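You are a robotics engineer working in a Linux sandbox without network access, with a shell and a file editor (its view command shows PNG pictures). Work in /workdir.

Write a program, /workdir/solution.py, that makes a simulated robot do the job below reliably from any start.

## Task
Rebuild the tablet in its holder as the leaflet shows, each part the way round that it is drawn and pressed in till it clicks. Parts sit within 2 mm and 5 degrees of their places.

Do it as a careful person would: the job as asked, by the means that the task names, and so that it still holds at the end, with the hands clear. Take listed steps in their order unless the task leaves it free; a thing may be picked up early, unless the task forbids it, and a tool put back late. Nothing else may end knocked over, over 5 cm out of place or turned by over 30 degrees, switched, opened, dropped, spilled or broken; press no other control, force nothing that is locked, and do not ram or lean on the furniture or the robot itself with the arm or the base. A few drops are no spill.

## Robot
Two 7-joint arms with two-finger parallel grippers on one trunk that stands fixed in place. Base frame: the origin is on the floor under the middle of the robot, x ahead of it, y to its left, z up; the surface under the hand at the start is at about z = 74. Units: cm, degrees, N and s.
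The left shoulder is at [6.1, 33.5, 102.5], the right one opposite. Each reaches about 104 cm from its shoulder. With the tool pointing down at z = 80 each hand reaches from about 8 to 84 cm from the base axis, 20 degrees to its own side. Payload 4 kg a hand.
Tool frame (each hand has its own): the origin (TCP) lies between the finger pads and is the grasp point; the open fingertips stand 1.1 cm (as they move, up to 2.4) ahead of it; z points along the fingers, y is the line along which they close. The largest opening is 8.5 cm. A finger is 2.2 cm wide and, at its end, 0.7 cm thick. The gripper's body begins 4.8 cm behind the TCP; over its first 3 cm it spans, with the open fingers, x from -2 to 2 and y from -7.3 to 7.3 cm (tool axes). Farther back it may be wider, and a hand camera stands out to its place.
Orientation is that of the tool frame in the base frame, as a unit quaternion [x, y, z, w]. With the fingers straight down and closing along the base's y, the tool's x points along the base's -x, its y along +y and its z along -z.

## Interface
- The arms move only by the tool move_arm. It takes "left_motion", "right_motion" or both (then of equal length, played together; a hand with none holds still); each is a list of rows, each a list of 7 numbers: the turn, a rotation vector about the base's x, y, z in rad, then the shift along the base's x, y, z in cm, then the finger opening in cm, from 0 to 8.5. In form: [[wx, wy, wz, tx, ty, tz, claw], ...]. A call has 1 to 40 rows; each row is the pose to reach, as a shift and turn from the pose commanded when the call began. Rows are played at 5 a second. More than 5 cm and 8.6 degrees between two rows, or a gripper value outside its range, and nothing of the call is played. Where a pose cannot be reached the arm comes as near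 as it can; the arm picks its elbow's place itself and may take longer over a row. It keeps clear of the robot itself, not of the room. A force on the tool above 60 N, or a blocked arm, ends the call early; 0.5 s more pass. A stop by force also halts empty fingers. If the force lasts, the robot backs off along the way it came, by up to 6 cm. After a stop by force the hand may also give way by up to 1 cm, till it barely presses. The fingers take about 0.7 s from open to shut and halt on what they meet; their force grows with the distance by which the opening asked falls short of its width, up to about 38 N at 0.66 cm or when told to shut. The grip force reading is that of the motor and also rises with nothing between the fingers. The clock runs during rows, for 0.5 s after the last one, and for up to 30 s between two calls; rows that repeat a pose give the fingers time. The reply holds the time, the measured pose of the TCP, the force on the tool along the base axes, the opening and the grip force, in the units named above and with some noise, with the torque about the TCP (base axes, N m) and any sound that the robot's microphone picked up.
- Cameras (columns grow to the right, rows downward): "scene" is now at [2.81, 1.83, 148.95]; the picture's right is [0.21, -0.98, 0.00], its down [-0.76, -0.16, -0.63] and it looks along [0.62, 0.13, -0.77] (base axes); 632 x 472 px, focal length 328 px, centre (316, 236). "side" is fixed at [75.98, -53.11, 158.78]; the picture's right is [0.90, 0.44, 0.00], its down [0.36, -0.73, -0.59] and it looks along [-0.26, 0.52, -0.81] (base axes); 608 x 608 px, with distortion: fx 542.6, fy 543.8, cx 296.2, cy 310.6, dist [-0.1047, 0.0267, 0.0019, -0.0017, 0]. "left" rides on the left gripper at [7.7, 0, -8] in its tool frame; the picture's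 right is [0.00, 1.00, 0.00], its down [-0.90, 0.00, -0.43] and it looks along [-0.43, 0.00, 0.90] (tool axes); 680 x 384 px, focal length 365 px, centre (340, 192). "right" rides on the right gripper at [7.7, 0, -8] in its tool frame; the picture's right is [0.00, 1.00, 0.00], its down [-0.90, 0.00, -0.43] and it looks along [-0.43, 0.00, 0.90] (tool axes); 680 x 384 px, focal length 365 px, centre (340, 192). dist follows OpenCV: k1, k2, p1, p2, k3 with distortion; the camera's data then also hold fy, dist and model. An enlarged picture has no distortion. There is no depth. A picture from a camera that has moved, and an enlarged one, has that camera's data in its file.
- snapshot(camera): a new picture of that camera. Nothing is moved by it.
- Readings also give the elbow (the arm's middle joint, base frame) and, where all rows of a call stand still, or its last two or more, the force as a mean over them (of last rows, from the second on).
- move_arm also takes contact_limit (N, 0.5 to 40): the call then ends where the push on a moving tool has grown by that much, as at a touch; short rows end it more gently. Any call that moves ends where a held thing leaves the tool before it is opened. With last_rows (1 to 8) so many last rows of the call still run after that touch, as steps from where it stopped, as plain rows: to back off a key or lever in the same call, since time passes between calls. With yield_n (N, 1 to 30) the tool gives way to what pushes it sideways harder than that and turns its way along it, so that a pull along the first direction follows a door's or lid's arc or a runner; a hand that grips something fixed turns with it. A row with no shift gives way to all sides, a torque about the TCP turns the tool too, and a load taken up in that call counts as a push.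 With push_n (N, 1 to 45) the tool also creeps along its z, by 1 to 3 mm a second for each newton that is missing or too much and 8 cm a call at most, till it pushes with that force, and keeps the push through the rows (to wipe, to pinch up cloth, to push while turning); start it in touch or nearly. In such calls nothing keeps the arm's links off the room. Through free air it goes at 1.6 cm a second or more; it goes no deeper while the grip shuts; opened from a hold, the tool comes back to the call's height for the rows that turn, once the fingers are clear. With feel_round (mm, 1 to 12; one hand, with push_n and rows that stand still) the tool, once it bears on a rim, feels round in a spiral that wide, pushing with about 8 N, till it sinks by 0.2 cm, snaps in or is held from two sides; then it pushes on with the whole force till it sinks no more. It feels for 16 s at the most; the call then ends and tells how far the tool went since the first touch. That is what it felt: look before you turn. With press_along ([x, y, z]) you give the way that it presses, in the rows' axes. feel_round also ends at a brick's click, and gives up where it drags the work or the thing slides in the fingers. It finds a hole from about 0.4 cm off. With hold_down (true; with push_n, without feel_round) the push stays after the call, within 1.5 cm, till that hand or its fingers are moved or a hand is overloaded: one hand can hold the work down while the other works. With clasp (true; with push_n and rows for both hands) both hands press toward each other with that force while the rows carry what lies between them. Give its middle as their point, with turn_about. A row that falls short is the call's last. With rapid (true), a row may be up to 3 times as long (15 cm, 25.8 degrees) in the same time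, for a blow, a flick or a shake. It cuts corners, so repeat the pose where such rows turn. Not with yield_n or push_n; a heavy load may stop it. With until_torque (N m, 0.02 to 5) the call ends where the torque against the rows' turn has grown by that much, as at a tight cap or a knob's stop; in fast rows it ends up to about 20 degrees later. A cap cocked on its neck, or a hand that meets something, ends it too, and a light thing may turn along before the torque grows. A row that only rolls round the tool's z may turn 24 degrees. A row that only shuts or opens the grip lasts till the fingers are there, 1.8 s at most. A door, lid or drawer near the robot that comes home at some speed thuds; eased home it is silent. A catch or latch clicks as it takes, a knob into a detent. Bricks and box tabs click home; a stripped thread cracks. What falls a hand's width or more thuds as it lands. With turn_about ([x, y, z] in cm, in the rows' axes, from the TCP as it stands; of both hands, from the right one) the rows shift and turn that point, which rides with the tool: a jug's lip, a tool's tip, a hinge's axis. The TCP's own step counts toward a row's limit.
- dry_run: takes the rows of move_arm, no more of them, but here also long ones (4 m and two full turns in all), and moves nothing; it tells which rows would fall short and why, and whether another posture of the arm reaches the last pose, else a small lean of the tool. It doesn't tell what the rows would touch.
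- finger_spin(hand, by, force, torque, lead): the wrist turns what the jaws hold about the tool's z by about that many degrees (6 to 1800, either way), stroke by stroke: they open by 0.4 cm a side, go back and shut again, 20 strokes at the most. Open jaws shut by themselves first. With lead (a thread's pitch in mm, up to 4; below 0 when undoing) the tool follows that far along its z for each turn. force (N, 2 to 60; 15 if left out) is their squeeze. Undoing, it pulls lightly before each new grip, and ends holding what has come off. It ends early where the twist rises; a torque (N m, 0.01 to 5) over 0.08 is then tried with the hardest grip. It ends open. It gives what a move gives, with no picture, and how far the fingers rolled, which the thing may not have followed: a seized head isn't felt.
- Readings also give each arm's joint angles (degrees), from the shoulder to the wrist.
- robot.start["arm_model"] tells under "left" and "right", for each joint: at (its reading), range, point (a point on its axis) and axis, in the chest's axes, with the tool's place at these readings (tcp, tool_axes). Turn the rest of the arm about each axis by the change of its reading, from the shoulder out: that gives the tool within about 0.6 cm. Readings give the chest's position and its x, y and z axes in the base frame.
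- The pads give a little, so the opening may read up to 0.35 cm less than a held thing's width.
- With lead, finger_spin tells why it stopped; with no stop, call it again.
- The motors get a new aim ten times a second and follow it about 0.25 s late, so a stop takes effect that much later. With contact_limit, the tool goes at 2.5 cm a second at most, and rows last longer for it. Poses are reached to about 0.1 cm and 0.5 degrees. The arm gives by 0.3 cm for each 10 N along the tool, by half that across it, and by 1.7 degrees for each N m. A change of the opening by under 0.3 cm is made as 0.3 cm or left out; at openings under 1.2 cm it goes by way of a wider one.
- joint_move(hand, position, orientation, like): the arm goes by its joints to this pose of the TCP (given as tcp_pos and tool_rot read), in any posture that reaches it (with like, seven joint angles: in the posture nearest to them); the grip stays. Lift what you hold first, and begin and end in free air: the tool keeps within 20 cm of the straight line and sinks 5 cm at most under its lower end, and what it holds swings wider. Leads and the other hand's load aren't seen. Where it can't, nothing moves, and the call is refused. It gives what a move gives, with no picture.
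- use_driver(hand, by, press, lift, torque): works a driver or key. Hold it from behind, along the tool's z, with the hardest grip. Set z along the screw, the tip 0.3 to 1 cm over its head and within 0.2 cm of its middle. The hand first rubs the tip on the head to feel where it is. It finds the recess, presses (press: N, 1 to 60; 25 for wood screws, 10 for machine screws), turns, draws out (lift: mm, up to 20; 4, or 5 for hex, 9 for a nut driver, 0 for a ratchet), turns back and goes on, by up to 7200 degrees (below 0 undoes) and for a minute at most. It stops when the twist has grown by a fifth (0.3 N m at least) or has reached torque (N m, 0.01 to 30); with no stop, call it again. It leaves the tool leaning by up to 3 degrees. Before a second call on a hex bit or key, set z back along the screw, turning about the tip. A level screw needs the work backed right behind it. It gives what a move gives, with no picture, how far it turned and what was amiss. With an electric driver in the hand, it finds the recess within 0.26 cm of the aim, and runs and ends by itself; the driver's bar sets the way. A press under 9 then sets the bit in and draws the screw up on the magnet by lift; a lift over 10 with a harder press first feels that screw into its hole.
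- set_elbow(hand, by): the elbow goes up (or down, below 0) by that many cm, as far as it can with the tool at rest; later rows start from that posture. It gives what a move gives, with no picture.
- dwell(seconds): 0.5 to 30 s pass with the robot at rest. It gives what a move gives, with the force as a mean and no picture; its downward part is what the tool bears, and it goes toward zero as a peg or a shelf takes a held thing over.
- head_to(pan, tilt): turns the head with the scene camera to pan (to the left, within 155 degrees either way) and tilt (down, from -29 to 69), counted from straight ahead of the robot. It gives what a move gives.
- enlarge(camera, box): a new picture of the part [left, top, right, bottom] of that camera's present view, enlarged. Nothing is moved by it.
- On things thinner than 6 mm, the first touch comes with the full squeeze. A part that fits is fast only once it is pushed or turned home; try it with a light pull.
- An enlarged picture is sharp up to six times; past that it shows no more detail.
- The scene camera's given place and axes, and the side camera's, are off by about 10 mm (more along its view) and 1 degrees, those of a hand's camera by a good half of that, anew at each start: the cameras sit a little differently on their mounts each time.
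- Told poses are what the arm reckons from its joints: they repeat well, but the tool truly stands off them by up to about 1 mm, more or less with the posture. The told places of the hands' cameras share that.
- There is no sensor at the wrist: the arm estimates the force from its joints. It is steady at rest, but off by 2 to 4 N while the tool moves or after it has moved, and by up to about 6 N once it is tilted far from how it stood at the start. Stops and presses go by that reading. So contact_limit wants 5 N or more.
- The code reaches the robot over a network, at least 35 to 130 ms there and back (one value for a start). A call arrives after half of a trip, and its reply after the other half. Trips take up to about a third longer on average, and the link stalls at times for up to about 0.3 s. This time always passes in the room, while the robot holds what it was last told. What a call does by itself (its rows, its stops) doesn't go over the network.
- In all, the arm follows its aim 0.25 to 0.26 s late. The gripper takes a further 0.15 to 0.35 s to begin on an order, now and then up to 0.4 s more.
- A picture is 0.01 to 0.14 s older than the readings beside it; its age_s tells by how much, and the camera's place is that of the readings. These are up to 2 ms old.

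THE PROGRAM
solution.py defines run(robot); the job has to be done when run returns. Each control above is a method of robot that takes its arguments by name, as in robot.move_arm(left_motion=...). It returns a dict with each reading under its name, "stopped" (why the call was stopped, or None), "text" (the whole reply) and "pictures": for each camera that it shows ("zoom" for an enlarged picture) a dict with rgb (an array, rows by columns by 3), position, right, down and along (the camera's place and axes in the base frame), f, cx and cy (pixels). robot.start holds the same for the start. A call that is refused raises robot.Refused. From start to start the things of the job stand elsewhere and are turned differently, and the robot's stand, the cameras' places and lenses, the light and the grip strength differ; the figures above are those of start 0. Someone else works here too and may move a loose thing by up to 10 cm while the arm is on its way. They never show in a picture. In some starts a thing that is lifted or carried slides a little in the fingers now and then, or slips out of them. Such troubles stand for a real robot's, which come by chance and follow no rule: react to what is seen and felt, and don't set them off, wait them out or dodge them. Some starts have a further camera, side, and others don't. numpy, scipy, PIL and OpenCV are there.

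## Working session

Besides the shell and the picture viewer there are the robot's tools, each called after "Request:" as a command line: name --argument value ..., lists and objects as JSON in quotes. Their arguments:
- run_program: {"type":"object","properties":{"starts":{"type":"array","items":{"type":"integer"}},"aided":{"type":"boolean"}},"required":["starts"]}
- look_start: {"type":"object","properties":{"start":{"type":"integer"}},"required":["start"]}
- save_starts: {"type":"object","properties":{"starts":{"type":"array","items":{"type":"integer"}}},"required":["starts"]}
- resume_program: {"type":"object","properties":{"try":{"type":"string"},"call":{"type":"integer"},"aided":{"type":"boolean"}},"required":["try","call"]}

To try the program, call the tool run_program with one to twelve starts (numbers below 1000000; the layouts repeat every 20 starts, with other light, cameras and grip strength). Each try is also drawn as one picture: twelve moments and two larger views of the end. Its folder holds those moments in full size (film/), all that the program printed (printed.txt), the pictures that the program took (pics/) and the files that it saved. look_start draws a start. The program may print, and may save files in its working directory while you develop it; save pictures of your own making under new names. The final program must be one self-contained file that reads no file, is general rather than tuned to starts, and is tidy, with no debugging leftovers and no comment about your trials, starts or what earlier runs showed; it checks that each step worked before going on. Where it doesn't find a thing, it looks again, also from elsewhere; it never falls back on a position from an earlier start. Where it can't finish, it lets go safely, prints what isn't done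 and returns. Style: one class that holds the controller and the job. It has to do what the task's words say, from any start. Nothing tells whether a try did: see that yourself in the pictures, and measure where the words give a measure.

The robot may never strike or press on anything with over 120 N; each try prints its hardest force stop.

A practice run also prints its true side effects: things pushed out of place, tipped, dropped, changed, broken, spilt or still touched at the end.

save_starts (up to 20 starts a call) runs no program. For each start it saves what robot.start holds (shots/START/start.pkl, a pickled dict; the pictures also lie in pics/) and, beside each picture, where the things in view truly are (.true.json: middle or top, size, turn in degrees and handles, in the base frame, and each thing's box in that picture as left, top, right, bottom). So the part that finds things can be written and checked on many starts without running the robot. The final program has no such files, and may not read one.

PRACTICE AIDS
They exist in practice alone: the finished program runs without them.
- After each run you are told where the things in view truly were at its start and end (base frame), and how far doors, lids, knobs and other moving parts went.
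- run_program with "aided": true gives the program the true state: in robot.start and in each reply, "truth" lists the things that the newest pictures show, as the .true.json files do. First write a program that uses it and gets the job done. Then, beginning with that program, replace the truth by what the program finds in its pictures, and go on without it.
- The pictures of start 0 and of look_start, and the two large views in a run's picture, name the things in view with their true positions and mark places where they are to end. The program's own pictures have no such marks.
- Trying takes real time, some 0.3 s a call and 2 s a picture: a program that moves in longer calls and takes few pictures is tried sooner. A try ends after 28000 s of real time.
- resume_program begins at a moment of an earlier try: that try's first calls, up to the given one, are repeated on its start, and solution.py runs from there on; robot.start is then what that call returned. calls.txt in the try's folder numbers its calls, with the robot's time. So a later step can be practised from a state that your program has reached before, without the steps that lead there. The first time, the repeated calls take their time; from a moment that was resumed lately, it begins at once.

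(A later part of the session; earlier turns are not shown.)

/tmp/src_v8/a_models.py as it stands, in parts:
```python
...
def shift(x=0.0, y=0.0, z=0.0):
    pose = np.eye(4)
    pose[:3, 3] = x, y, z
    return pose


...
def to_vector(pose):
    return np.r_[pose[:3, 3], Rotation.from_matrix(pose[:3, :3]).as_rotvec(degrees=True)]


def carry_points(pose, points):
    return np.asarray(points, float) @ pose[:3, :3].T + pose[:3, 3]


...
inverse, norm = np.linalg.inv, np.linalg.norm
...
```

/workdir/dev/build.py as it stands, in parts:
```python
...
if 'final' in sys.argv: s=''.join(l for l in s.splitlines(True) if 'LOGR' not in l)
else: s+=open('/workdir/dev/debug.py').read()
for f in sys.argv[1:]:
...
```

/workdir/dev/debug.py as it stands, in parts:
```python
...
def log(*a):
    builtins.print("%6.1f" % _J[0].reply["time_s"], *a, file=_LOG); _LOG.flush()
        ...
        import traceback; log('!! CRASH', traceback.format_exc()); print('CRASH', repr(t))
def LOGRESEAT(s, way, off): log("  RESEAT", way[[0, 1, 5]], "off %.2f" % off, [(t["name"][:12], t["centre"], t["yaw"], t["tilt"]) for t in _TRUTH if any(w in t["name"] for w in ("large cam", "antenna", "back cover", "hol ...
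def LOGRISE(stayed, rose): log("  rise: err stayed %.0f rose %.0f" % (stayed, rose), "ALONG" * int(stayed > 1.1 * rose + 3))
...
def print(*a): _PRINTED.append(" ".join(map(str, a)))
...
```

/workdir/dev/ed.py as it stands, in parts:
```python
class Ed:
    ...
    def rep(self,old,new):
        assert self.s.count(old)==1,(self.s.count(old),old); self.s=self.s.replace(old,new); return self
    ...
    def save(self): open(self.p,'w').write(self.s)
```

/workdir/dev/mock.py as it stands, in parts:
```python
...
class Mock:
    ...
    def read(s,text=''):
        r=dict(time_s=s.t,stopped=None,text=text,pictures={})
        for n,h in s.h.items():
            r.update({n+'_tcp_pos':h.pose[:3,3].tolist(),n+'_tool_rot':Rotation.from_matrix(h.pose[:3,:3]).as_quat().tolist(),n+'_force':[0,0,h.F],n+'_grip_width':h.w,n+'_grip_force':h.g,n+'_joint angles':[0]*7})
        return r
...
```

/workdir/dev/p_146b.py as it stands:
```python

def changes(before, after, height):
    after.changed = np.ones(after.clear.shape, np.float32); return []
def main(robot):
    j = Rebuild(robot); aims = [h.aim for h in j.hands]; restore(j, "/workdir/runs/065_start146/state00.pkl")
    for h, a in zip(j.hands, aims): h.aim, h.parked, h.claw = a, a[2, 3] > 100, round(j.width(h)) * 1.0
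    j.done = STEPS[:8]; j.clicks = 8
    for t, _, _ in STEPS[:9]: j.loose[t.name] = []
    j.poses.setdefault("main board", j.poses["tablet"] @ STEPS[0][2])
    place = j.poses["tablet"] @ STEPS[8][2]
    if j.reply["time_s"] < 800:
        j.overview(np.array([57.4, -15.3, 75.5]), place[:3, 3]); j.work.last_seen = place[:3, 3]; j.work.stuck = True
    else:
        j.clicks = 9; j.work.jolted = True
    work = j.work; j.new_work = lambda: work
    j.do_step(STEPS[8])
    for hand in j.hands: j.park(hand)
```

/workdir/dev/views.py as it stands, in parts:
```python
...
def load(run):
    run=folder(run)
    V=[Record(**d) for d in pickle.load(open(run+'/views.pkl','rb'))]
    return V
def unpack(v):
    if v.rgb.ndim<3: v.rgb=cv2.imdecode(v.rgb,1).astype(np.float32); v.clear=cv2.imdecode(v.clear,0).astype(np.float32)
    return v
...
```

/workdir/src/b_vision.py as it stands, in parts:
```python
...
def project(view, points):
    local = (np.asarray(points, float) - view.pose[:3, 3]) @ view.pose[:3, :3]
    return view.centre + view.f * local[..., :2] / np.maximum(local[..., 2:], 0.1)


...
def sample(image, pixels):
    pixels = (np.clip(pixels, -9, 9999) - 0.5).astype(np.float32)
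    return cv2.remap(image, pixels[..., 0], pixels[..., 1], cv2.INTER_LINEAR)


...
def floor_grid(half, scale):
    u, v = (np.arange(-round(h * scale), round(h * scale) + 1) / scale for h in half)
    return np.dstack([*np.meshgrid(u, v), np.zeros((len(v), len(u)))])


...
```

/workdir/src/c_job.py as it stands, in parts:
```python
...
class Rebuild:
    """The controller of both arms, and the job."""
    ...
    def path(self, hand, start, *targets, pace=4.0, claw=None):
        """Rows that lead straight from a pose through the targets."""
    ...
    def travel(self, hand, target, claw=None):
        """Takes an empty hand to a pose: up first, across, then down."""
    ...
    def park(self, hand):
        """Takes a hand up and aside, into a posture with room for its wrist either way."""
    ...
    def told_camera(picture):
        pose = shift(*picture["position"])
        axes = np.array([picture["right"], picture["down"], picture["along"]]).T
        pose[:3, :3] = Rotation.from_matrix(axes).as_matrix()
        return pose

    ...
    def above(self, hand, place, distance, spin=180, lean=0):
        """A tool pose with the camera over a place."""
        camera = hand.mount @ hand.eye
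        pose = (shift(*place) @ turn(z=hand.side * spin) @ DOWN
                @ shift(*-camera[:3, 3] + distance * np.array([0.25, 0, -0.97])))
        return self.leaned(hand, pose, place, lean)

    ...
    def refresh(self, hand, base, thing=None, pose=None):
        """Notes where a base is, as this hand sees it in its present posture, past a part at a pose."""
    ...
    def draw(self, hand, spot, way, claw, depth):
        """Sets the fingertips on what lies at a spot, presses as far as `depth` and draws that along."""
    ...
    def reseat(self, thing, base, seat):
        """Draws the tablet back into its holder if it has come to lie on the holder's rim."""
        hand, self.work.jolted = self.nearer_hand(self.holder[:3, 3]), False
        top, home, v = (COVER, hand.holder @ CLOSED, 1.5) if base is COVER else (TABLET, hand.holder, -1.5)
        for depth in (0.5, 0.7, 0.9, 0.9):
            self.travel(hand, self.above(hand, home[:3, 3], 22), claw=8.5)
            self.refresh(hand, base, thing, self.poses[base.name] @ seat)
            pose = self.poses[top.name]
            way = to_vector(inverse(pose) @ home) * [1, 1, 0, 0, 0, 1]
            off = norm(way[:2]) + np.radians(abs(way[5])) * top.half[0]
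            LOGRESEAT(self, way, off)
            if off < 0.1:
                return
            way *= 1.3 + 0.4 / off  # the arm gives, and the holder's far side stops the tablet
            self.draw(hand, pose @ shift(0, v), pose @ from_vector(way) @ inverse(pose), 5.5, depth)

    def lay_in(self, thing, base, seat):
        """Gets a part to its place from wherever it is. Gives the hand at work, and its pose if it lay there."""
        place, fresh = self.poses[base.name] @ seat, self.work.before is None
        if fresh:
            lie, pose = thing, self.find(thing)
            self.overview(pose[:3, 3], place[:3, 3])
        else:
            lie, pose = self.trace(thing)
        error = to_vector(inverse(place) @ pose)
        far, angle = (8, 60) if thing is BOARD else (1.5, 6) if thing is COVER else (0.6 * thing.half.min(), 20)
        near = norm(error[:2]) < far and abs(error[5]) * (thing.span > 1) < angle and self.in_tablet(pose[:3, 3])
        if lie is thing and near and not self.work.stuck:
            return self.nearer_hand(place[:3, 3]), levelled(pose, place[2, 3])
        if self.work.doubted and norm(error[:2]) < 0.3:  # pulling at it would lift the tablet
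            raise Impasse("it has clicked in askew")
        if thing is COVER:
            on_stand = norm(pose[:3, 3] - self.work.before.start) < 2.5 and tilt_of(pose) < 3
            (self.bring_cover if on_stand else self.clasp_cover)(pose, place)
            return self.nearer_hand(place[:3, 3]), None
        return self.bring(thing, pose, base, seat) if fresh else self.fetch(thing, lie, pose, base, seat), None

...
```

```bash
cd /workdir && cp backups/solution_v14.py solution.py; for r in 067 068; do grep -v "^ *[0-9.]* *\['\|  lie " runs/$r*/log.txt | cut -c1-260 | head -70; echo; done
```

```text
 797.4 STEP 8 charging board call 7
 819.9   RECOGNISE [71.67  3.86 76.17] ('UP', array([ 71.74,   4.24,  75.98,   0.  ,   0.  , -88.93])) truth [([71.6, 4.4, 76.3], -89.0, 6)]
 819.9   GRIPS 0 ['v+0.8', 'v+0.0', 'v-0.8', 'u+0.8', 'u-0.8', 'u+0.0'] half
 828.2   RELAY [ -0.   -16.    -1.95   0.     0.    -0.  ]
 828.2 PLAN charging board ('left', 'cost 5.1', 'w', np.float64(2.000000000025498), 'post', array([-4.  , -0.05, -0.  , 90.78]))
 828.2 PLAN charging board ('left', 'cost 6.5', 'w', np.float64(2.000000000025498), 'post', array([ -1.32,  -3.78,  -0.  , 160.78]))
 828.2 PLAN charging board ('left', 'cost 6.5', 'w', np.float64(2.000000000025498), 'post', array([-1.42,  3.74,  0.  , 20.78]))
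 837.9   rise: err stayed 131 rose 14 ALONG
 845.0   rise: err stayed 8 rose 128 
 849.2   slid [ 0.27 -0.25 -0.   -0.   -0.   -0.01] match 0.92 w 1.98
 856.3   CLEARED
 856.3 PLAN charging board ('left', 'cost 4.7', 'w', np.float64(2.0), 'post', array([-4.  , -0.05, -0.  , 90.78]))
 860.9   measured [ 54.08  11.9   73.95  -0.    -0.   -93.79] z-floor -2.00 match 0.94
 868.4   rise: err stayed 4 rose 19 
 868.4   slid [-0.09 -0.21 -0.   -0.   -0.   -0.  ] match 0.96 w 1.94
 870.2   held [-0.08 -0.22 -0.15 -0.11 -0.08 -0.  ] match 0.96 w 1.94
 872.8   slid [-0.02 -0.   -0.   -0.   -0.   -0.  ] match 0.94 w 1.94
 872.8   refresh l tablet [ 0.19 -0.24 -0.01 -0.15] holder [ 0.19 -0.24 -0.15] match 0.98
 882.8   refresh l tablet [ 0.05  0.37  0.05 -0.19] holder [ 0.23  0.13 -0.34] match 0.98
 882.8   CHECK [ 0.03  0.02 -0.    1.25] match 0.90 
 889.4    text: ['heard: snap']
 892.2   PRESS clicks 9 of 9
 894.4   refresh l tablet [-0.02  0.06 -0.02 -0.15] holder [ 0.21  0.18 -0.49] match 0.89
 894.4   RESEAT [-0.17 -0.2  -0.17] off 0.29 [('large camera', [74.4, 20.0, 76.3], -89.0, 0), ('antenna modu', [69.1, 4.0, 76.2], -90.0, 0), ('back cover', [96.5, -13.5, 77.0], -114.0, 0)]
 904.8   DRAW [-0.53  0.47] 0.5
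 906.0   refresh l tablet [-0.08 -0.05 -0.02 -0.1 ] holder [ 0.13  0.13 -0.59] match 0.85
 906.0   RESEAT [-0.09 -0.14 -0.07] off 0.18 [('large camera', [74.4, 20.1, 76.3], -90.0, 0), ('antenna modu', [69.1, 4.1, 76.2], -90.0, 0), ('back cover', [96.5, -13.5, 77.0], -114.0, 0)]
 915.8   DRAW [-0.5   0.31] 0.7
 917.0   refresh l tablet [ 0.02  0.    0.01 -0.04] holder [ 0.15  0.13 -0.63] match 0.92
 917.0   RESEAT [-0.1  -0.14 -0.03] off 0.18 [('large camera', [74.4, 20.1, 76.3], -90.0, 0), ('antenna modu', [69.1, 4.1, 76.2], -90.0, 0), ('back cover', [96.5, -13.5, 77.0], -114.0, 0)]
 927.1   DRAW [-0.51  0.36] 0.9
 928.3   refresh l tablet [-0.02 -0.02 -0.   -0.03] holder [ 0.13  0.12 -0.66] match 0.89
 928.3   RESEAT [-0.09 -0.13  0.01] off 0.16 [('large camera', [74.4, 20.1, 76.3], -90.0, 0), ('antenna modu', [69.1, 4.1, 76.2], -90.0, 0), ('back cover', [96.5, -13.5, 77.0], -114.0, 0)]
 939.7   DRAW [-0.49  0.34] 0.9
 941.8   refresh l tablet [ 0.04 -0.06  0.03  0.08] holder [ 0.17  0.06 -0.58] match 0.98
 941.8   CHECK [ 0.02  0.02 -0.    1.47] match 0.90 
 947.8 real 117.31057000160217 cpu 10.225530637 views 25
 947.8 rss MB 204

 876.7 STEP 8 charging board call 3
 878.4   refresh l tablet [ 0.27  0.01  0.11 -1.43] holder [ 0.27  0.01 -1.43] match 0.89
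 878.4   RESEAT [-0.23 -0.02  0.77] off 0.37 [('large camera', [74.4, 19.8, 76.3], -91.0, 1), ('antenna modu', [68.8, 3.9, 76.4], -91.0, 1), ('back cover', [96.5, -13.5, 77.0], -114.0, 0)]
 888.0   DRAW [-0.05  0.49] 0.5
 889.2   refresh l tablet [-0.03  0.    0.02 -0.34] holder [ 0.24  0.01 -1.76] match 0.96
 889.2   RESEAT [-0.2  -0.03  1.11] off 0.41 [('large camera', [74.4, 19.9, 76.3], -91.0, 1), ('antenna modu', [68.8, 4.0, 76.4], -91.0, 1), ('back cover', [96.5, -13.5, 77.0], -114.0, 0)]
 898.7   DRAW [-0.05  0.39] 0.7
 900.0   refresh l tablet [-0.02 -0.01  0.03  0.01] holder [ 0.22  0.   -1.76] match 0.91
 900.0   RESEAT [-0.18 -0.02  1.1 ] off 0.39 [('large camera', [74.4, 19.9, 76.3], -91.0, 1), ('antenna modu', [68.8, 4.0, 76.4], -91.0, 1), ('back cover', [96.5, -13.5, 77.0], -114.0, 0)]
 909.6   DRAW [-0.04  0.36] 0.9
 910.8   refresh l tablet [ 0.01  0.   -0.02  0.02] holder [ 0.24  0.01 -1.74] match 0.98
 910.8   RESEAT [-0.2  -0.02  1.08] off 0.40 [('large camera', [74.4, 19.9, 76.3], -91.0, 1), ('antenna modu', [68.8, 4.0, 76.4], -91.0, 1), ('back cover', [96.5, -13.5, 77.0], -114.0, 0)]
 920.5   DRAW [-0.04  0.39] 0.9
 922.1   refresh l tablet [-0.02 -0.06 -0.05 -0.  ] holder [ 0.21 -0.05 -1.74] match 0.96
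 922.1   CHECK [ 0.04 -0.   -0.    1.6 ] match 0.89 
 927.5 real 33.82227277755737 cpu 1.895895098 views 6
 927.5 rss MB 176
```

```bash
cd /workdir && grep "draw\|feel\|!!\|text\|DRAW" runs/068*/log.txt | cut -c1-170; echo; grep -h "draw\|feel\|!!\|text\|DRAW\|refresh\|truth" runs/059*/log.txt | cut -c1-170 | head -40; cat dev/views.py | head -30
```

```text
 879.8       ['draw'] l err [-0.02 -0.01  0.  ] F [-0.2  0.5 -0.6] w 5.51 0.1 q [ 15  60  -9  50   8  71 -22]
 883.5       ['feel'] l err [ 0.06 -0.05  0.33] F [-1.5  0.2  4.7] w 5.55 1.0 q [ 15  63  -9  52   9  65 -22]
 884.5       ['draw'] l err [ 0.09 -0.08  0.47] F [-1.4 -0.2  6.3] w 5.55 0.6 q [ 15  63  -9  52   9  65 -22]
 886.2       ['draw'] l err [ 0.11 -0.29  0.48] F [-0.1 -3.3  5.3] w 5.55 0.9 q [ 15  63  -9  52   8  65 -23]
 888.0   DRAW [-0.05  0.49] 0.5
 890.6       ['draw'] l err [ 0.02 -0.03 -0.05] F [-0.3 -1.1 -0.2] w 5.51 0.1 q [ 16  60  -9  49   8  71 -21]
 894.2       ['feel'] l err [ 0.03 -0.02  0.31] F [-1.8  0.3  4.2] w 5.55 0.6 q [ 15  63 -10  52   9  66 -22]
 895.4       ['draw'] l err [ 0.1  -0.06  0.65] F [-2.4  0.3  8.2] w 5.55 1.7 q [ 15  63 -10  52   9  65 -22]
 896.9       ['draw'] l err [ 0.13 -0.3   0.64] F [-1.  -1.8  8. ] w 5.55 2.1 q [ 15  62 -10  53   9  65 -24]
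 898.7   DRAW [-0.05  0.39] 0.7
 901.4       ['draw'] l err [0.05 0.   0.08] F [-0.3 -0.1 -1.6] w 5.51 0.1 q [ 15  60  -9  50   8  71 -22]
 905.0       ['feel'] l err [ 0.06 -0.01  0.3 ] F [-1.6  0.6  4.2] w 5.51 0.0 q [ 15  63  -9  52   8  65 -22]
 906.2       ['draw'] l err [ 0.15 -0.07  0.83] F [-2.3  1.1 10. ] w 5.59 2.1 q [ 15  63  -9  52   9  65 -22]
 907.8       ['draw'] l err [ 0.17 -0.32  0.8 ] F [-1.3 -1.9 10.8] w 5.55 2.4 q [ 15  63  -9  52   8  65 -24]
 909.6   DRAW [-0.04  0.36] 0.9
 912.2       ['draw'] l err [ 0.03 -0.    0.04] F [-1.1 -0.7  0.3] w 5.51 0.0 q [ 16  60  -8  50   8  71 -21]
 915.8       ['feel'] l err [ 0.02 -0.01  0.3 ] F [-1.1  0.8  4.8] w 5.55 1.2 q [ 15  63 -10  52   9  66 -22]
 917.0       ['draw'] l err [ 0.14 -0.09  0.83] F [-3.5  1.  11.4] w 5.59 3.6 q [ 15  63 -10  52   9  65 -22]
 918.5       ['draw'] l err [ 0.22 -0.35  0.82] F [-0.5 -1.8  9.2] w 5.59 2.8 q [ 15  62 -10  53   9  65 -24]
 920.5   DRAW [-0.04  0.39] 0.9

 202.9   refresh l tablet [-0.91  0.08 -0.01  0.37] holder [-0.91  0.08  0.37] match 0.96
 202.9   refresh l tablet [ 0.   -0.   -0.02  0.  ] holder [-0.91  0.08  0.37] match 0.96
 205.8       ['draw'] l err [ 0.05  0.01 -0.02] F [1.7 1.8 0.2] w 5.52 0.0 q [ 17  56 -15  60  14  66 -32]
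 209.4       ['feel'] l err [ 0.08 -0.04  0.35] F [-1.3  2.   6.5] w 5.56 1.2 q [ 18  59 -14  62  14  61 -33]
 210.4       ['draw'] l err [ 0.11 -0.05  0.5 ] F [-0.7  1.8  7.9] w 5.56 1.7 q [ 18  59 -14  62  14  61 -33]
 213.1       ['draw'] l err [0.21 0.27 0.4 ] F [-0.4  4.7  7.5] w 5.6 1.8 q [ 19  60 -14  60  14  62 -33]
 214.7   DRAW [-0.12 -1.44] 0.5
 215.9   refresh l tablet [ 0.76  0.04 -0.07  0.14] holder [-0.15  0.12  0.52] match 0.95
 235.5       ['feel'] l err [-0.    0.02 -0.01] F [1.1 0.5 1.4] w 3.4 0.0 q [-17  64 -39  64  38  65  93]
 243.1   refresh l tablet [ 0.42 -0.07 -0.   -0.08] holder [0.27 0.05 0.44] match 0.94
 250.8   refresh l tablet [-0.01  0.02  0.03  0.03] holder [0.26 0.08 0.47] match 0.86
 263.4    text: ['heard: snap']
 267.8   refresh l tablet [ 0.    0.02 -0.02 -0.02] holder [0.26 0.1  0.45] match 0.86
# usage: views.py RUN COLS SCALE  index|a-b|word ...
exec(open('/workdir/dev/lib.py').read())
def folder(run):
    if run=='-': return sorted(glob.glob('/workdir/runs/*'))[-1]
    n,_,st=run.partition(':')
    return glob.glob('/workdir/runs/%03d_*%s'%(int(n),'start'+st if st else ''))[0]
def load(run):
    run=folder(run)
    V=[Record(**d) for d in pickle.load(open(run+'/views.pkl','rb'))]
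    return V
def unpack(v):
    if v.rgb.ndim<3: v.rgb=cv2.imdecode(v.rgb,1).astype(np.float32); v.clear=cv2.imdecode(v.clear,0).astype(np.float32)
    return v
if __name__=='__main__':
    V=load(sys.argv[1]); cols=int(sys.argv[2]); k=float(sys.argv[3]); sel=[]
    for a in sys.argv[4:]:
        if a.isdigit(): sel.append(V[int(a)])
        elif a[0].isdigit(): i,j=map(int,a.split('-')); sel+=V[i:j+1]
        else: sel+=[v for v in V if all(w in v.tag for w in a.split('+'))]
    ims=[]
    for v in sel:
        unpack(v); im=cv2.resize(v.rgb.astype(np.uint8),None,fx=k,fy=k,interpolation=cv2.INTER_AREA if k<1 else cv2.INTER_CUBIC)
        cs,_=cv2.findContours(cv2.resize(v.clear,im.shape[1::-1]).astype(np.uint8),cv2.RETR_LIST,cv2.CHAIN_APPROX_SIMPLE); cv2.drawContours(im,cs,-1,(0,160,0),1)
        if hasattr(v,'best'): overlay(v,v.best[0],v.best[1],k,im=im)
        cv2.putText(im,v.tag+(' %.2f'%v.best[2] if hasattr(v,'best') else ''),(3,14),0,0.45,(255,255,0),1); ims.append(im)
    tile(ims,cols)
```

```bash
cd /workdir && python3 - <<'E'
import sys; sys.path.insert(0,'dev')
from ed import Ed
e=Ed('src/c_job.py')
s=open('src/c_job.py').read()
old=s[s.index("        for depth in (0.5, 0.7, 0.9, 0.9):"):s.index("    def lay_in(")]
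e.rep(old,'''        ends = [(-top.half[0], 0, 0), (top.half[0], 0, 0)]
        for depth in (0.6, 0.9, 1.2):
            self.park(hand)  # coming from there, the arm has the posture in which it first saw the tablet
            self.travel(hand, self.above(hand, home[:3, 3], 22), claw=8.5)
            self.refresh(hand, base, thing, self.poses[base.name] @ seat)
            pose = self.poses[top.name]
            way = max((carry_points(home, ends) - carry_points(pose, ends))[:, :2], key=norm)
            LOGRESEAT(self, way, norm(way))
            if norm(way) < 0.13:
                return
            way *= 1 + 0.9 / norm(way)  # the arm gives, and the holder's other side stops the tablet
            self.draw(hand, pose @ shift(0, v), shift(*way), 5.5, depth)

''')
e.save()
e=Ed('dev/debug.py')
e.rep('log("  RESEAT", way[[0, 1, 5]],','log("  RESEAT", way,')
e.save()
E
python3 dev/build.py dev/p_146b.py
```

```text
(no output)
```

Request:
resume_program --try "064_start146" --call 602 --aided true

```text
start 146: the program ran to its end; ended at 940 s after 35 calls; force stops 0; side effects: none; picture: runs/069_start146/film.png
truly, at the start (base frame, cm): main board middle [77.4, 39.7, 75.7], turned -81.0 degrees; large camera middle [73.0, -11.7, 75.8], turned -125.0 degrees; small camera middle [62.2, -18.2, 75.8], turned -126.0 degrees; card reader middle [63.9, -25.9, 75.7], turned -29.0 degrees; vibration motor middle [60.5, -10.5, 75.7], turned -121.0 degrees; headphone socket middle [68.2, -8.7, 75.8], turned -120.0 degrees; charging board middle [57.5, -15.2, 75.7], turned -121.0 degrees; antenna module middle [70.0, -16.5, 75.7], turned -33.0 degrees; loudspeaker middle [63.5, -5.7, 75.8], turned -122.0 degrees; loudspeaker middle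 [54.5, -19.9, 75.8], turned -119.0 degrees; tablet battery middle [68.2, 43.1, 75.7], turned -80.0 degrees; tablet battery middle [69.6, 33.6, 75.7], turned -80.0 degrees; wide shield middle [67.0, -21.2, 75.7], turned -32.0 degrees; small shield middle [59.2, -22.9, 75.7], turned -125.0 degrees; back cover middle [96.5, -13.5, 77.0], turned -114.0 degrees; camera window middle [65.2, -13.5, 75.7], turned -125.0 degrees
truly, at the end (base frame, cm): main board middle [74.2, 12.9, 76.2], turned -90.0 degrees; large camera middle [74.4, 20.1, 76.3], turned -90.0 degrees; small camera middle [74.5, 6.1, 76.2], turned -90.0 degrees; card reader middle [71.9, 20.1, 76.2], turned -90.0 degrees; vibration motor middle [69.5, 20.1, 76.2], turned -90.0 degrees; headphone socket middle [68.2, -8.7, 75.8], turned -120.0 degrees; charging board middle [71.6, 3.9, 76.2], turned -89.0 degrees; antenna module middle [69.1, 4.1, 76.2], turned -90.0 degrees; loudspeaker middle [63.5, -5.7, 75.8], turned -122.0 degrees; loudspeaker middle [54.5, -19.9, 75.8], turned -119.0 degrees; tablet battery middle [68.2, 43.1, 75.7], turned -80.0 degrees; tablet battery middle [69.6, 33.6, 75.7], turned -80.0 degrees; wide shield middle [74.1, 15.5, 76.3], turned -90.0 degrees; small shield middle [74.2, 11.5, 76.3], turned -90.0 degrees; back cover middle [96.5, -13.5, 77.0], turned -114.0 degrees; camera window middle [65.2, -13.5, 75.7], turned -125.0 degrees
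0 lines; [] []
```

```bash
cd /workdir && cp backups/solution_v14.py solution.py; for r in 069; do grep -v "park\|lift\|  lie " runs/$r*/log.txt | cut -c1-260 | head -70; echo; done
```

```text
 876.7 STEP 8 charging board call 3
 885.0       ['reseat'] l err [ 0.04 -0.03  0.  ] F [-0.7  0.8 -0.2] w 8.51 0.1 q [ 18  56  -3  45   3  79 -20]
 885.0   refresh l tablet [ 0.27 -0.    0.06 -1.51] holder [ 0.27 -0.   -1.51] match 0.92
 885.0   RESEAT [-0.17  0.23] off 0.28 [('large camera', [74.4, 19.8, 76.3], -91.0, 1), ('antenna modu', [68.8, 3.9, 76.4], -91.0, 1), ('back cover', [96.5, -13.5, 77.0], -114.0, 0)]
 886.4       ['draw'] l err [-0.03 -0.01 -0.02] F [ 0.1  0.6 -0.5] w 5.51 0.2 q [ 17  60  -3  49   3  71 -20]
 890.0       ['feel'] l err [ 0.04 -0.03  0.35] F [-1.   0.1  5.5] w 5.55 1.5 q [ 17  63  -3  52   3  66 -19]
 891.0       ['draw'] l err [ 0.09 -0.07  0.59] F [-1.6  0.4  8.2] w 5.55 1.8 q [ 17  63  -3  52   3  66 -19]
 893.4       ['draw'] l err [ 0.2  -0.3   0.61] F [ 2.2 -3.2  7.5] w 5.55 2.1 q [ 17  61  -3  55   3  63 -19]
 895.2   DRAW [-0.7   0.95] 0.6
 903.0       ['reseat'] l err [-0.03 -0.03 -0.02] F [-1.2  1.1 -1.2] w 8.51 0.0 q [ 17  56  -4  46   3  78 -20]
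 903.0   refresh l tablet [ 0.01 -0.02  0.05 -0.29] holder [ 0.28 -0.03 -1.8 ] match 0.96
 903.0   RESEAT [0.23 0.23] off 0.33 [('large camera', [74.4, 19.9, 76.3], -91.0, 1), ('antenna modu', [68.8, 4.0, 76.4], -91.0, 1), ('back cover', [96.5, -13.5, 77.0], -114.0, 0)]
 904.4       ['draw'] l err [-0.04  0.01 -0.01] F [ 0.3 -0.2  0.5] w 5.51 0.0 q [ 17  60  -4  50   4  71 -20]
 908.0       ['feel'] l err [ 0.01 -0.1   0.31] F [-2.5  0.8  6. ] w 5.55 0.5 q [ 17  62  -4  52   4  65 -20]
 909.2       ['draw'] l err [ 0.1  -0.15  0.85] F [-3.1  0.7 11.2] w 5.59 2.7 q [ 17  62  -4  52   4  65 -20]
 912.1       ['draw'] l err [ 0.1  -0.12  0.68] F [-2.3  0.  10. ] w 5.59 3.6 q [ 16  63  -4  51   4  66 -19]
 913.9   DRAW [0.85 0.88] 0.9
 921.8       ['reseat'] l err [-0.03 -0.02 -0.02] F [-0.7  0.2  0.2] w 8.47 0.1 q [ 17  56  -6  46   4  79 -21]
 921.8   refresh l tablet [-0.16  0.21 -0.11  1.12] holder [ 0.12  0.19 -0.68] match 0.94
 921.8   RESEAT [-0.2   0.08] off 0.22 [('large camera', [74.4, 20.1, 76.3], -90.0, 0), ('antenna modu', [69.1, 4.1, 76.2], -90.0, 0), ('back cover', [96.5, -13.5, 77.0], -114.0, 0)]
 923.3       ['draw'] l err [-0.03  0.07 -0.04] F [ 0.3 -0.4  0.7] w 5.47 0.1 q [ 16  60  -5  49   5  71 -21]
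 926.8       ['feel'] l err [ 0.01 -0.03  0.31] F [-2.7 -0.2  5. ] w 5.47 0.8 q [ 17  63  -5  51   5  66 -21]
 928.2       ['draw'] l err [ 0.16 -0.06  1.13] F [-3.2  0.2 14.4] w 5.55 4.2 q [ 17  63  -5  52   5  65 -21]
 930.6       ['draw'] l err [ 0.62 -0.15  1.12] F [ 6.  -1.1 10.8] w 5.55 2.5 q [ 16  61  -5  55   5  63 -21]
 932.7   DRAW [-1.04  0.39] 1.2
 934.2       ['hover'] l err [ 0.01 -0.01 -0.04] F [-0.3  0.3 -1.1] w 0.0 39.1 q [ 24  67  -3  32   5  77 -26]
 934.2   refresh l tablet [ 0.03 -0.1   0.    0.08] holder [ 0.15  0.08 -0.6 ] match 0.99
 934.2   CHECK [ 0.04  0.03 -0.    1.65] match 0.88 
 939.7 real 42.912782430648804 cpu 1.73682676 views 5
 939.7 rss MB 172
```

```bash
cd /workdir && python3 dev/views.py 69 2 1.4 0 2 && cat runs/065_start146/pics/000_left.json runs/069_start146/pics/*left.json | head -4; ls runs/069_start146/pics | head; for d in $(ls -d runs/04* runs/05* | tail -60); do [ -f $d/log.txt ] && grep -q "STEP 13" $d/log.txt && echo $d; done | tail -5
```

```text
{"position": [43.68, 17.85, 111.7], "right": [-0.001, 1.0, -0.0003], "down": [0.9032, 0.001, 0.4292], "along": [0.4292, 0.0001, -0.9032], "f": 364.8, "cx": 340.0, "cy": 192.0, "age_s": 0.02}{"position": [78.02, 3.6, 91.77], "right": [-0.0068, -1.0, -0.0013], "down": [-0.9297, 0.0059, 0.3684], "along": [-0.3684, 0.0037, -0.9297], "f": 364.8, "cx": 340.0, "cy": 192.0, "age_s": 0.048}660_zoom.json
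660_zoom.png
662_left.json
662_left.png
663_right.json
663_right.png
667_zoom.json
667_zoom.png
676_zoom.json
676_zoom.png
runs/042_start69
runs/043_start161
runs/043_start166
runs/043_start173
runs/043_start178
```

View /workdir/dev/a.png

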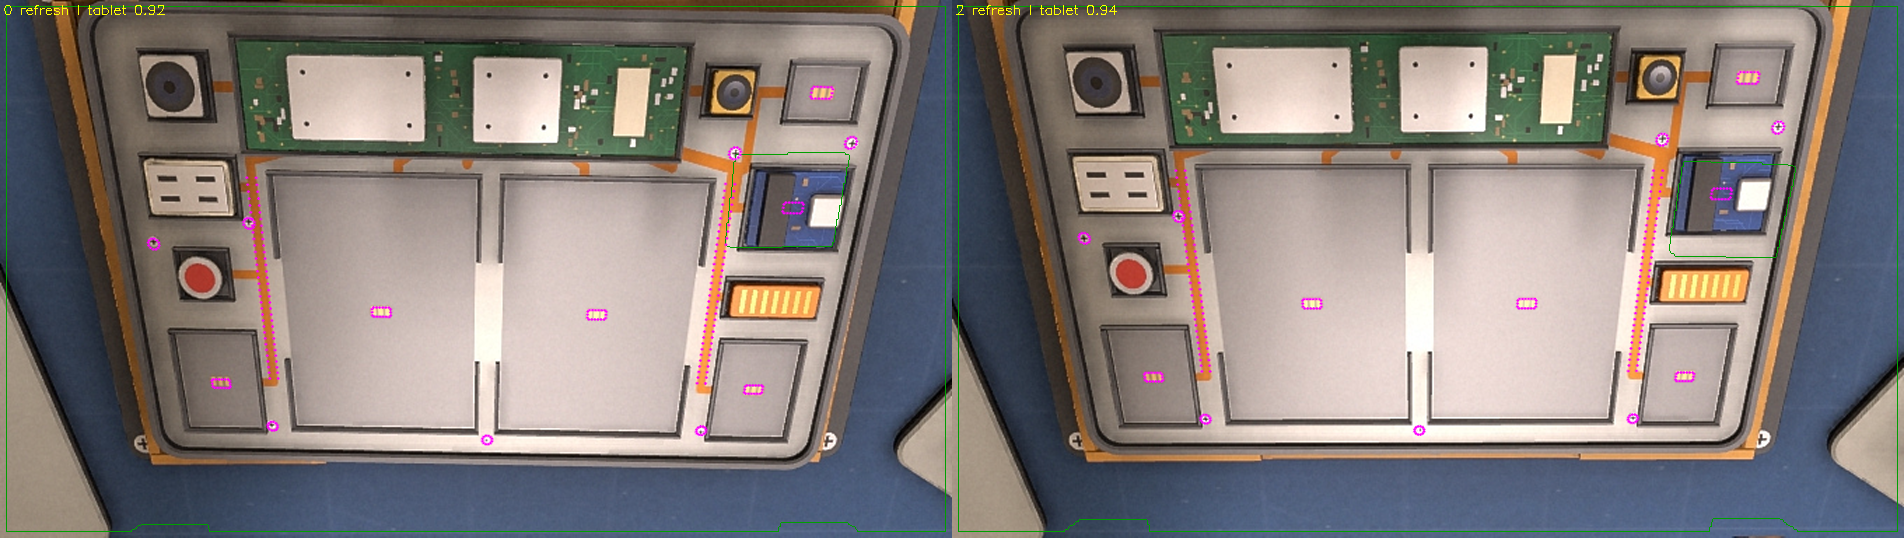

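```bash
cd /workdir && cat > /tmp/s.py <<'E'
import sys; sys.argv=['x']; __name__='m'
exec(open('/workdir/dev/views.py').read())
for run,sel in (('65',None),('69',None),('67',None)):
    for v in load(run):
        if 'refresh' not in v.tag: continue
        unpack(v)
        out=[]
        for p in ([63.2,12+11.3,74.4],[63.2,12-11.3,74.4]):
            g=floor_grid([1.2,1.2],40)+p
            im=sample(v.rgb,project(v,g)); w=(im.min(2)>0.75*im.min(2).max())
            w=cv2.morphologyEx(np.uint8(w),cv2.MORPH_CLOSE,np.ones((9,9)))
            n,l,st,c=cv2.connectedComponentsWithStats(w)
            if n>1:
                k=1+np.argmax(st[1:,4]); out.append((g[l==k].mean(0)[:2].round(2).tolist(),int(st[k,4])))
        print(run,v.tag,to_vector(v.pose).round(2),to_vector(v.best[1]).round(2)[[0,1,2,5]],out)
E
python3 /tmp/s.py
```

```text
65 29 refresh l tablet [  75.4    12.01   97.23  113.62 -113.46  -24.88] [ 69.96  12.02  75.94 -89.71] [([63.16, 23.56], 269), ([63.26, 0.45], 316)]
65 30 refresh l tablet [  75.5    11.94   97.24  113.18 -113.52  -25.21] [ 69.97  12.01  75.95 -89.82] [([63.18, 23.58], 192), ([63.27, 0.44], 332)]
65 31 refresh l tablet [  75.47   12.     97.27  113.25 -113.29  -25.17] [ 69.97  12.02  75.96 -89.87] [([63.17, 23.55], 317), ([63.26, 0.44], 325)]
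69 0 refresh l tablet [  75.53   11.96   97.26  113.24 -113.28  -25.31] [ 69.96  11.77  76.02 -90.74] [([63.35, 23.48], 202), ([63.44, 0.36], 334)]
69 1 refresh l tablet [  75.43   11.98   97.26  113.19 -113.44  -24.88] [ 69.94  11.76  76.07 -91.03] [([63.28, 23.44], 272), ([63.38, 0.28], 250)]
69 2 refresh l tablet [  75.44   12.     97.25  113.36 -113.2   -25.09] [ 70.15  11.92  75.97 -89.91] [([63.34, 23.48], 236), ([63.4, 0.3], 272)]
69 3 refresh l tablet [  78.33    3.89   91.97  116.13 -115.54  -21.44] [ 70.05  11.89  75.97 -89.82] [([63.58, 22.84], 3730), ([64.15, 0.05], 283)]
67 16 refresh l tablet [  72.03   -2.98   89.      1.09 -176.96  -32.76] [ 69.73  11.85  75.95 -89.37] [([62.13, 1.72], 83)]
67 17 refresh l tablet [  78.02    3.82   92.03  116.24 -115.03  -21.51] [ 70.09  11.81  76.01 -89.56] [([63.58, 22.8], 3186), ([64.04, -0.01], 302)]
67 19 refresh l tablet [  75.43   11.93   97.33  113.59 -113.34  -25.25] [ 70.15  11.82  75.99 -89.71] [([63.3, 23.47], 228), ([64.05, 1.5], 690)]
67 20 refresh l tablet [  75.43   11.99   97.23  113.55 -113.34  -25.26] [ 70.1   11.91  75.97 -89.81] [([63.32, 23.44], 329), ([63.92, 1.6], 1045)]
67 21 refresh l tablet [  75.41   11.97   97.32  113.58 -113.41  -25.15] [ 70.1   11.89  75.98 -89.85] [([63.34, 23.44], 242), ([64.08, 1.6], 725)]
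67 22 refresh l tablet [  75.39   12.     97.32  113.61 -113.47  -25.03] [ 70.08  11.91  75.98 -89.89] [([63.29, 23.43], 330), ([64.03, 1.6], 818)]
67 23 refresh l tablet [  78.29    3.91   91.96  115.72 -115.45  -21.32] [ 70.02  11.87  76.   -89.8 ] [([63.6, 22.83], 3336), ([64.09, 0.02], 332)]
```

```bash
cd /workdir && cat > /tmp/s.py <<'E'
import sys; sys.argv=['x']; __name__='m'
exec(open('/workdir/dev/views.py').read())
import json
for run in ('064_start146','065_start146','069_start146'):
    for f in sorted(glob.glob('/workdir/runs/%s/pics/*.json'%run),key=lambda f:int(f.split('/')[-1].split('_')[0])):
        if 'true' in f: continue
        j=json.load(open(f))
        if norm(np.array(j['position'])-[75.1,11.8,97.1])>1.2: continue
        v=Record(rgb=cv2.imread(f[:-5]+'.png').astype(np.float32),pose=Rebuild.told_camera(j),f=j['f'],centre=np.array([j['cx'],j['cy']]))
        out=[]
        for p in ([63.2,12+11.3,74.4],[63.2,12-11.3,74.4]):
            g=floor_grid([1.2,1.2],40)+p
            im=sample(v.rgb,project(v,g)); w=(im.min(2)>0.75*im.min(2).max())
            w=cv2.morphologyEx(np.uint8(w),cv2.MORPH_CLOSE,np.ones((9,9)))
            n,l,st,c=cv2.connectedComponentsWithStats(w)
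            if n>1:
                k=1+np.argmax(st[1:,4]); out.append((g[l==k].mean(0)[:2].round(2).tolist(),int(st[k,4])))
        print(run,f.split('/')[-1],to_vector(v.pose).round(2),out)
E
python3 /tmp/s.py
```

```text
Traceback (most recent call last):
  File "/tmp/s.py", line 9, in <module>
    v=Record(rgb=cv2.imread(f[:-5]+'.png').astype(np.float32),pose=Rebuild.told_camera(j),f=j['f'],centre=np.array([j['cx'],j['cy']]))
                                                                   ^^^^^^^
NameError: name 'Rebuild' is not defined
```

```bash
cd /workdir && sed -i 's/Rebuild.told_camera(j)/told(j)/; s/^import json/import json\ndef told(j):\n    p=shift(*j["position"]); p[:3,:3]=Rotation.from_matrix(np.array([j["right"],j["down"],j["along"]]).T).as_matrix(); return p/' /tmp/s.py && python3 /tmp/s.py
```

```text
064_start146 011_left.json [  75.32   11.74   97.33  112.91 -113.4   -25.64] [([63.38, 23.19], 230), ([63.96, 1.51], 906)]
064_start146 699_left.json [  75.75   11.72   97.04  113.16 -113.26  -25.47] [([63.45, 23.19], 204), ([63.87, 1.24], 882)]
064_start146 700_zoom.json [  75.79   11.7    97.13  113.13 -113.33  -25.43] [([63.45, 23.18], 331), ([63.55, 0.19], 335)]
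064_start146 708_left.json [  75.78   11.67   97.12  113.5  -112.91  -25.53] [([63.42, 23.21], 222), ([63.67, 1.33], 1537)]
064_start146 709_zoom.json [  75.79   11.67   97.12  113.5  -112.9   -25.53] [([63.42, 23.16], 338), ([63.55, 0.19], 271)]
064_start146 831_left.json [  75.8    11.69   97.19  113.1  -113.21  -25.57] [([63.44, 23.23], 210), ([63.71, 1.26], 1356)]
064_start146 832_zoom.json [  75.79   11.69   97.16  113.06 -113.18  -25.64] [([63.43, 23.21], 236), ([63.52, 0.18], 229)]
064_start146 840_left.json [  75.83   11.66   97.09  112.53 -113.59  -25.45] [([63.4, 23.17], 218), ([63.97, 1.15], 561)]
064_start146 841_zoom.json [  75.82   11.65   97.06  112.51 -113.59  -25.47] [([63.42, 23.12], 326), ([63.53, 0.16], 225)]
064_start146 879_left.json [  75.78   11.7    97.12  113.3  -113.19  -25.47] [([63.41, 23.23], 220), ([63.9, 1.12], 769)]
064_start146 880_zoom.json [  75.78   11.74   97.13  113.32 -113.17  -25.48] [([63.41, 23.18], 331), ([63.52, 0.17], 241)]
064_start146 887_left.json [  75.83   11.66   97.03  113.43 -113.    -25.65] [([63.45, 23.2], 236), ([63.91, 1.23], 994)]
064_start146 888_zoom.json [  75.83   11.66   97.03  113.43 -113.    -25.66] [([63.42, 23.18], 267), ([63.53, 0.21], 334)]
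065_start146 011_left.json [  75.38   11.78   97.32  112.98 -113.09  -25.95] [([63.42, 23.23], 175), ([63.97, 1.51], 873)]
065_start146 073_zoom.json [  75.81   11.65   96.98  113.33 -113.17  -25.44] [([63.43, 23.16], 266), ([63.55, 0.2], 318)]
065_start146 078_zoom.json [  75.89   11.6    96.97  112.9  -113.23  -25.77] [([63.44, 23.2], 205), ([63.53, 0.2], 258)]
065_start146 083_zoom.json [  75.85   11.67   96.98  112.97 -113.    -25.72] [([63.43, 23.17], 318), ([63.53, 0.24], 324)]
069_start146 667_zoom.json [  75.76   11.7    97.04  112.95 -112.99  -25.87] [([63.43, 23.21], 190), ([63.51, 0.18], 279)]
069_start146 676_zoom.json [  75.69   11.76   97.01  112.91 -113.15  -25.44] [([63.41, 23.16], 333), ([63.51, 0.17], 245)]
069_start146 686_zoom.json [  75.67   11.78   96.98  113.07 -112.91  -25.64] [([63.41, 23.22], 225), ([63.51, 0.2], 268)]
```

```bash
cd /workdir && ls && ls backups && wc -l src/* solution.py
```

```text
backups
dev
pics
runs
shots
solution.py
src
start0
solution_v10.py
solution_v11.py
solution_v12.py
solution_v13.py
solution_v14.py
solution_v9.py
src_v10
src_v11a
src_v12
src_v13
src_v14
src_v8
src_v9
    81 src/a_models.py
   319 src/b_vision.py
   139 src/b_zparts.py
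  1102 src/c_job.py
  1631 solution.py
  3272 total
```

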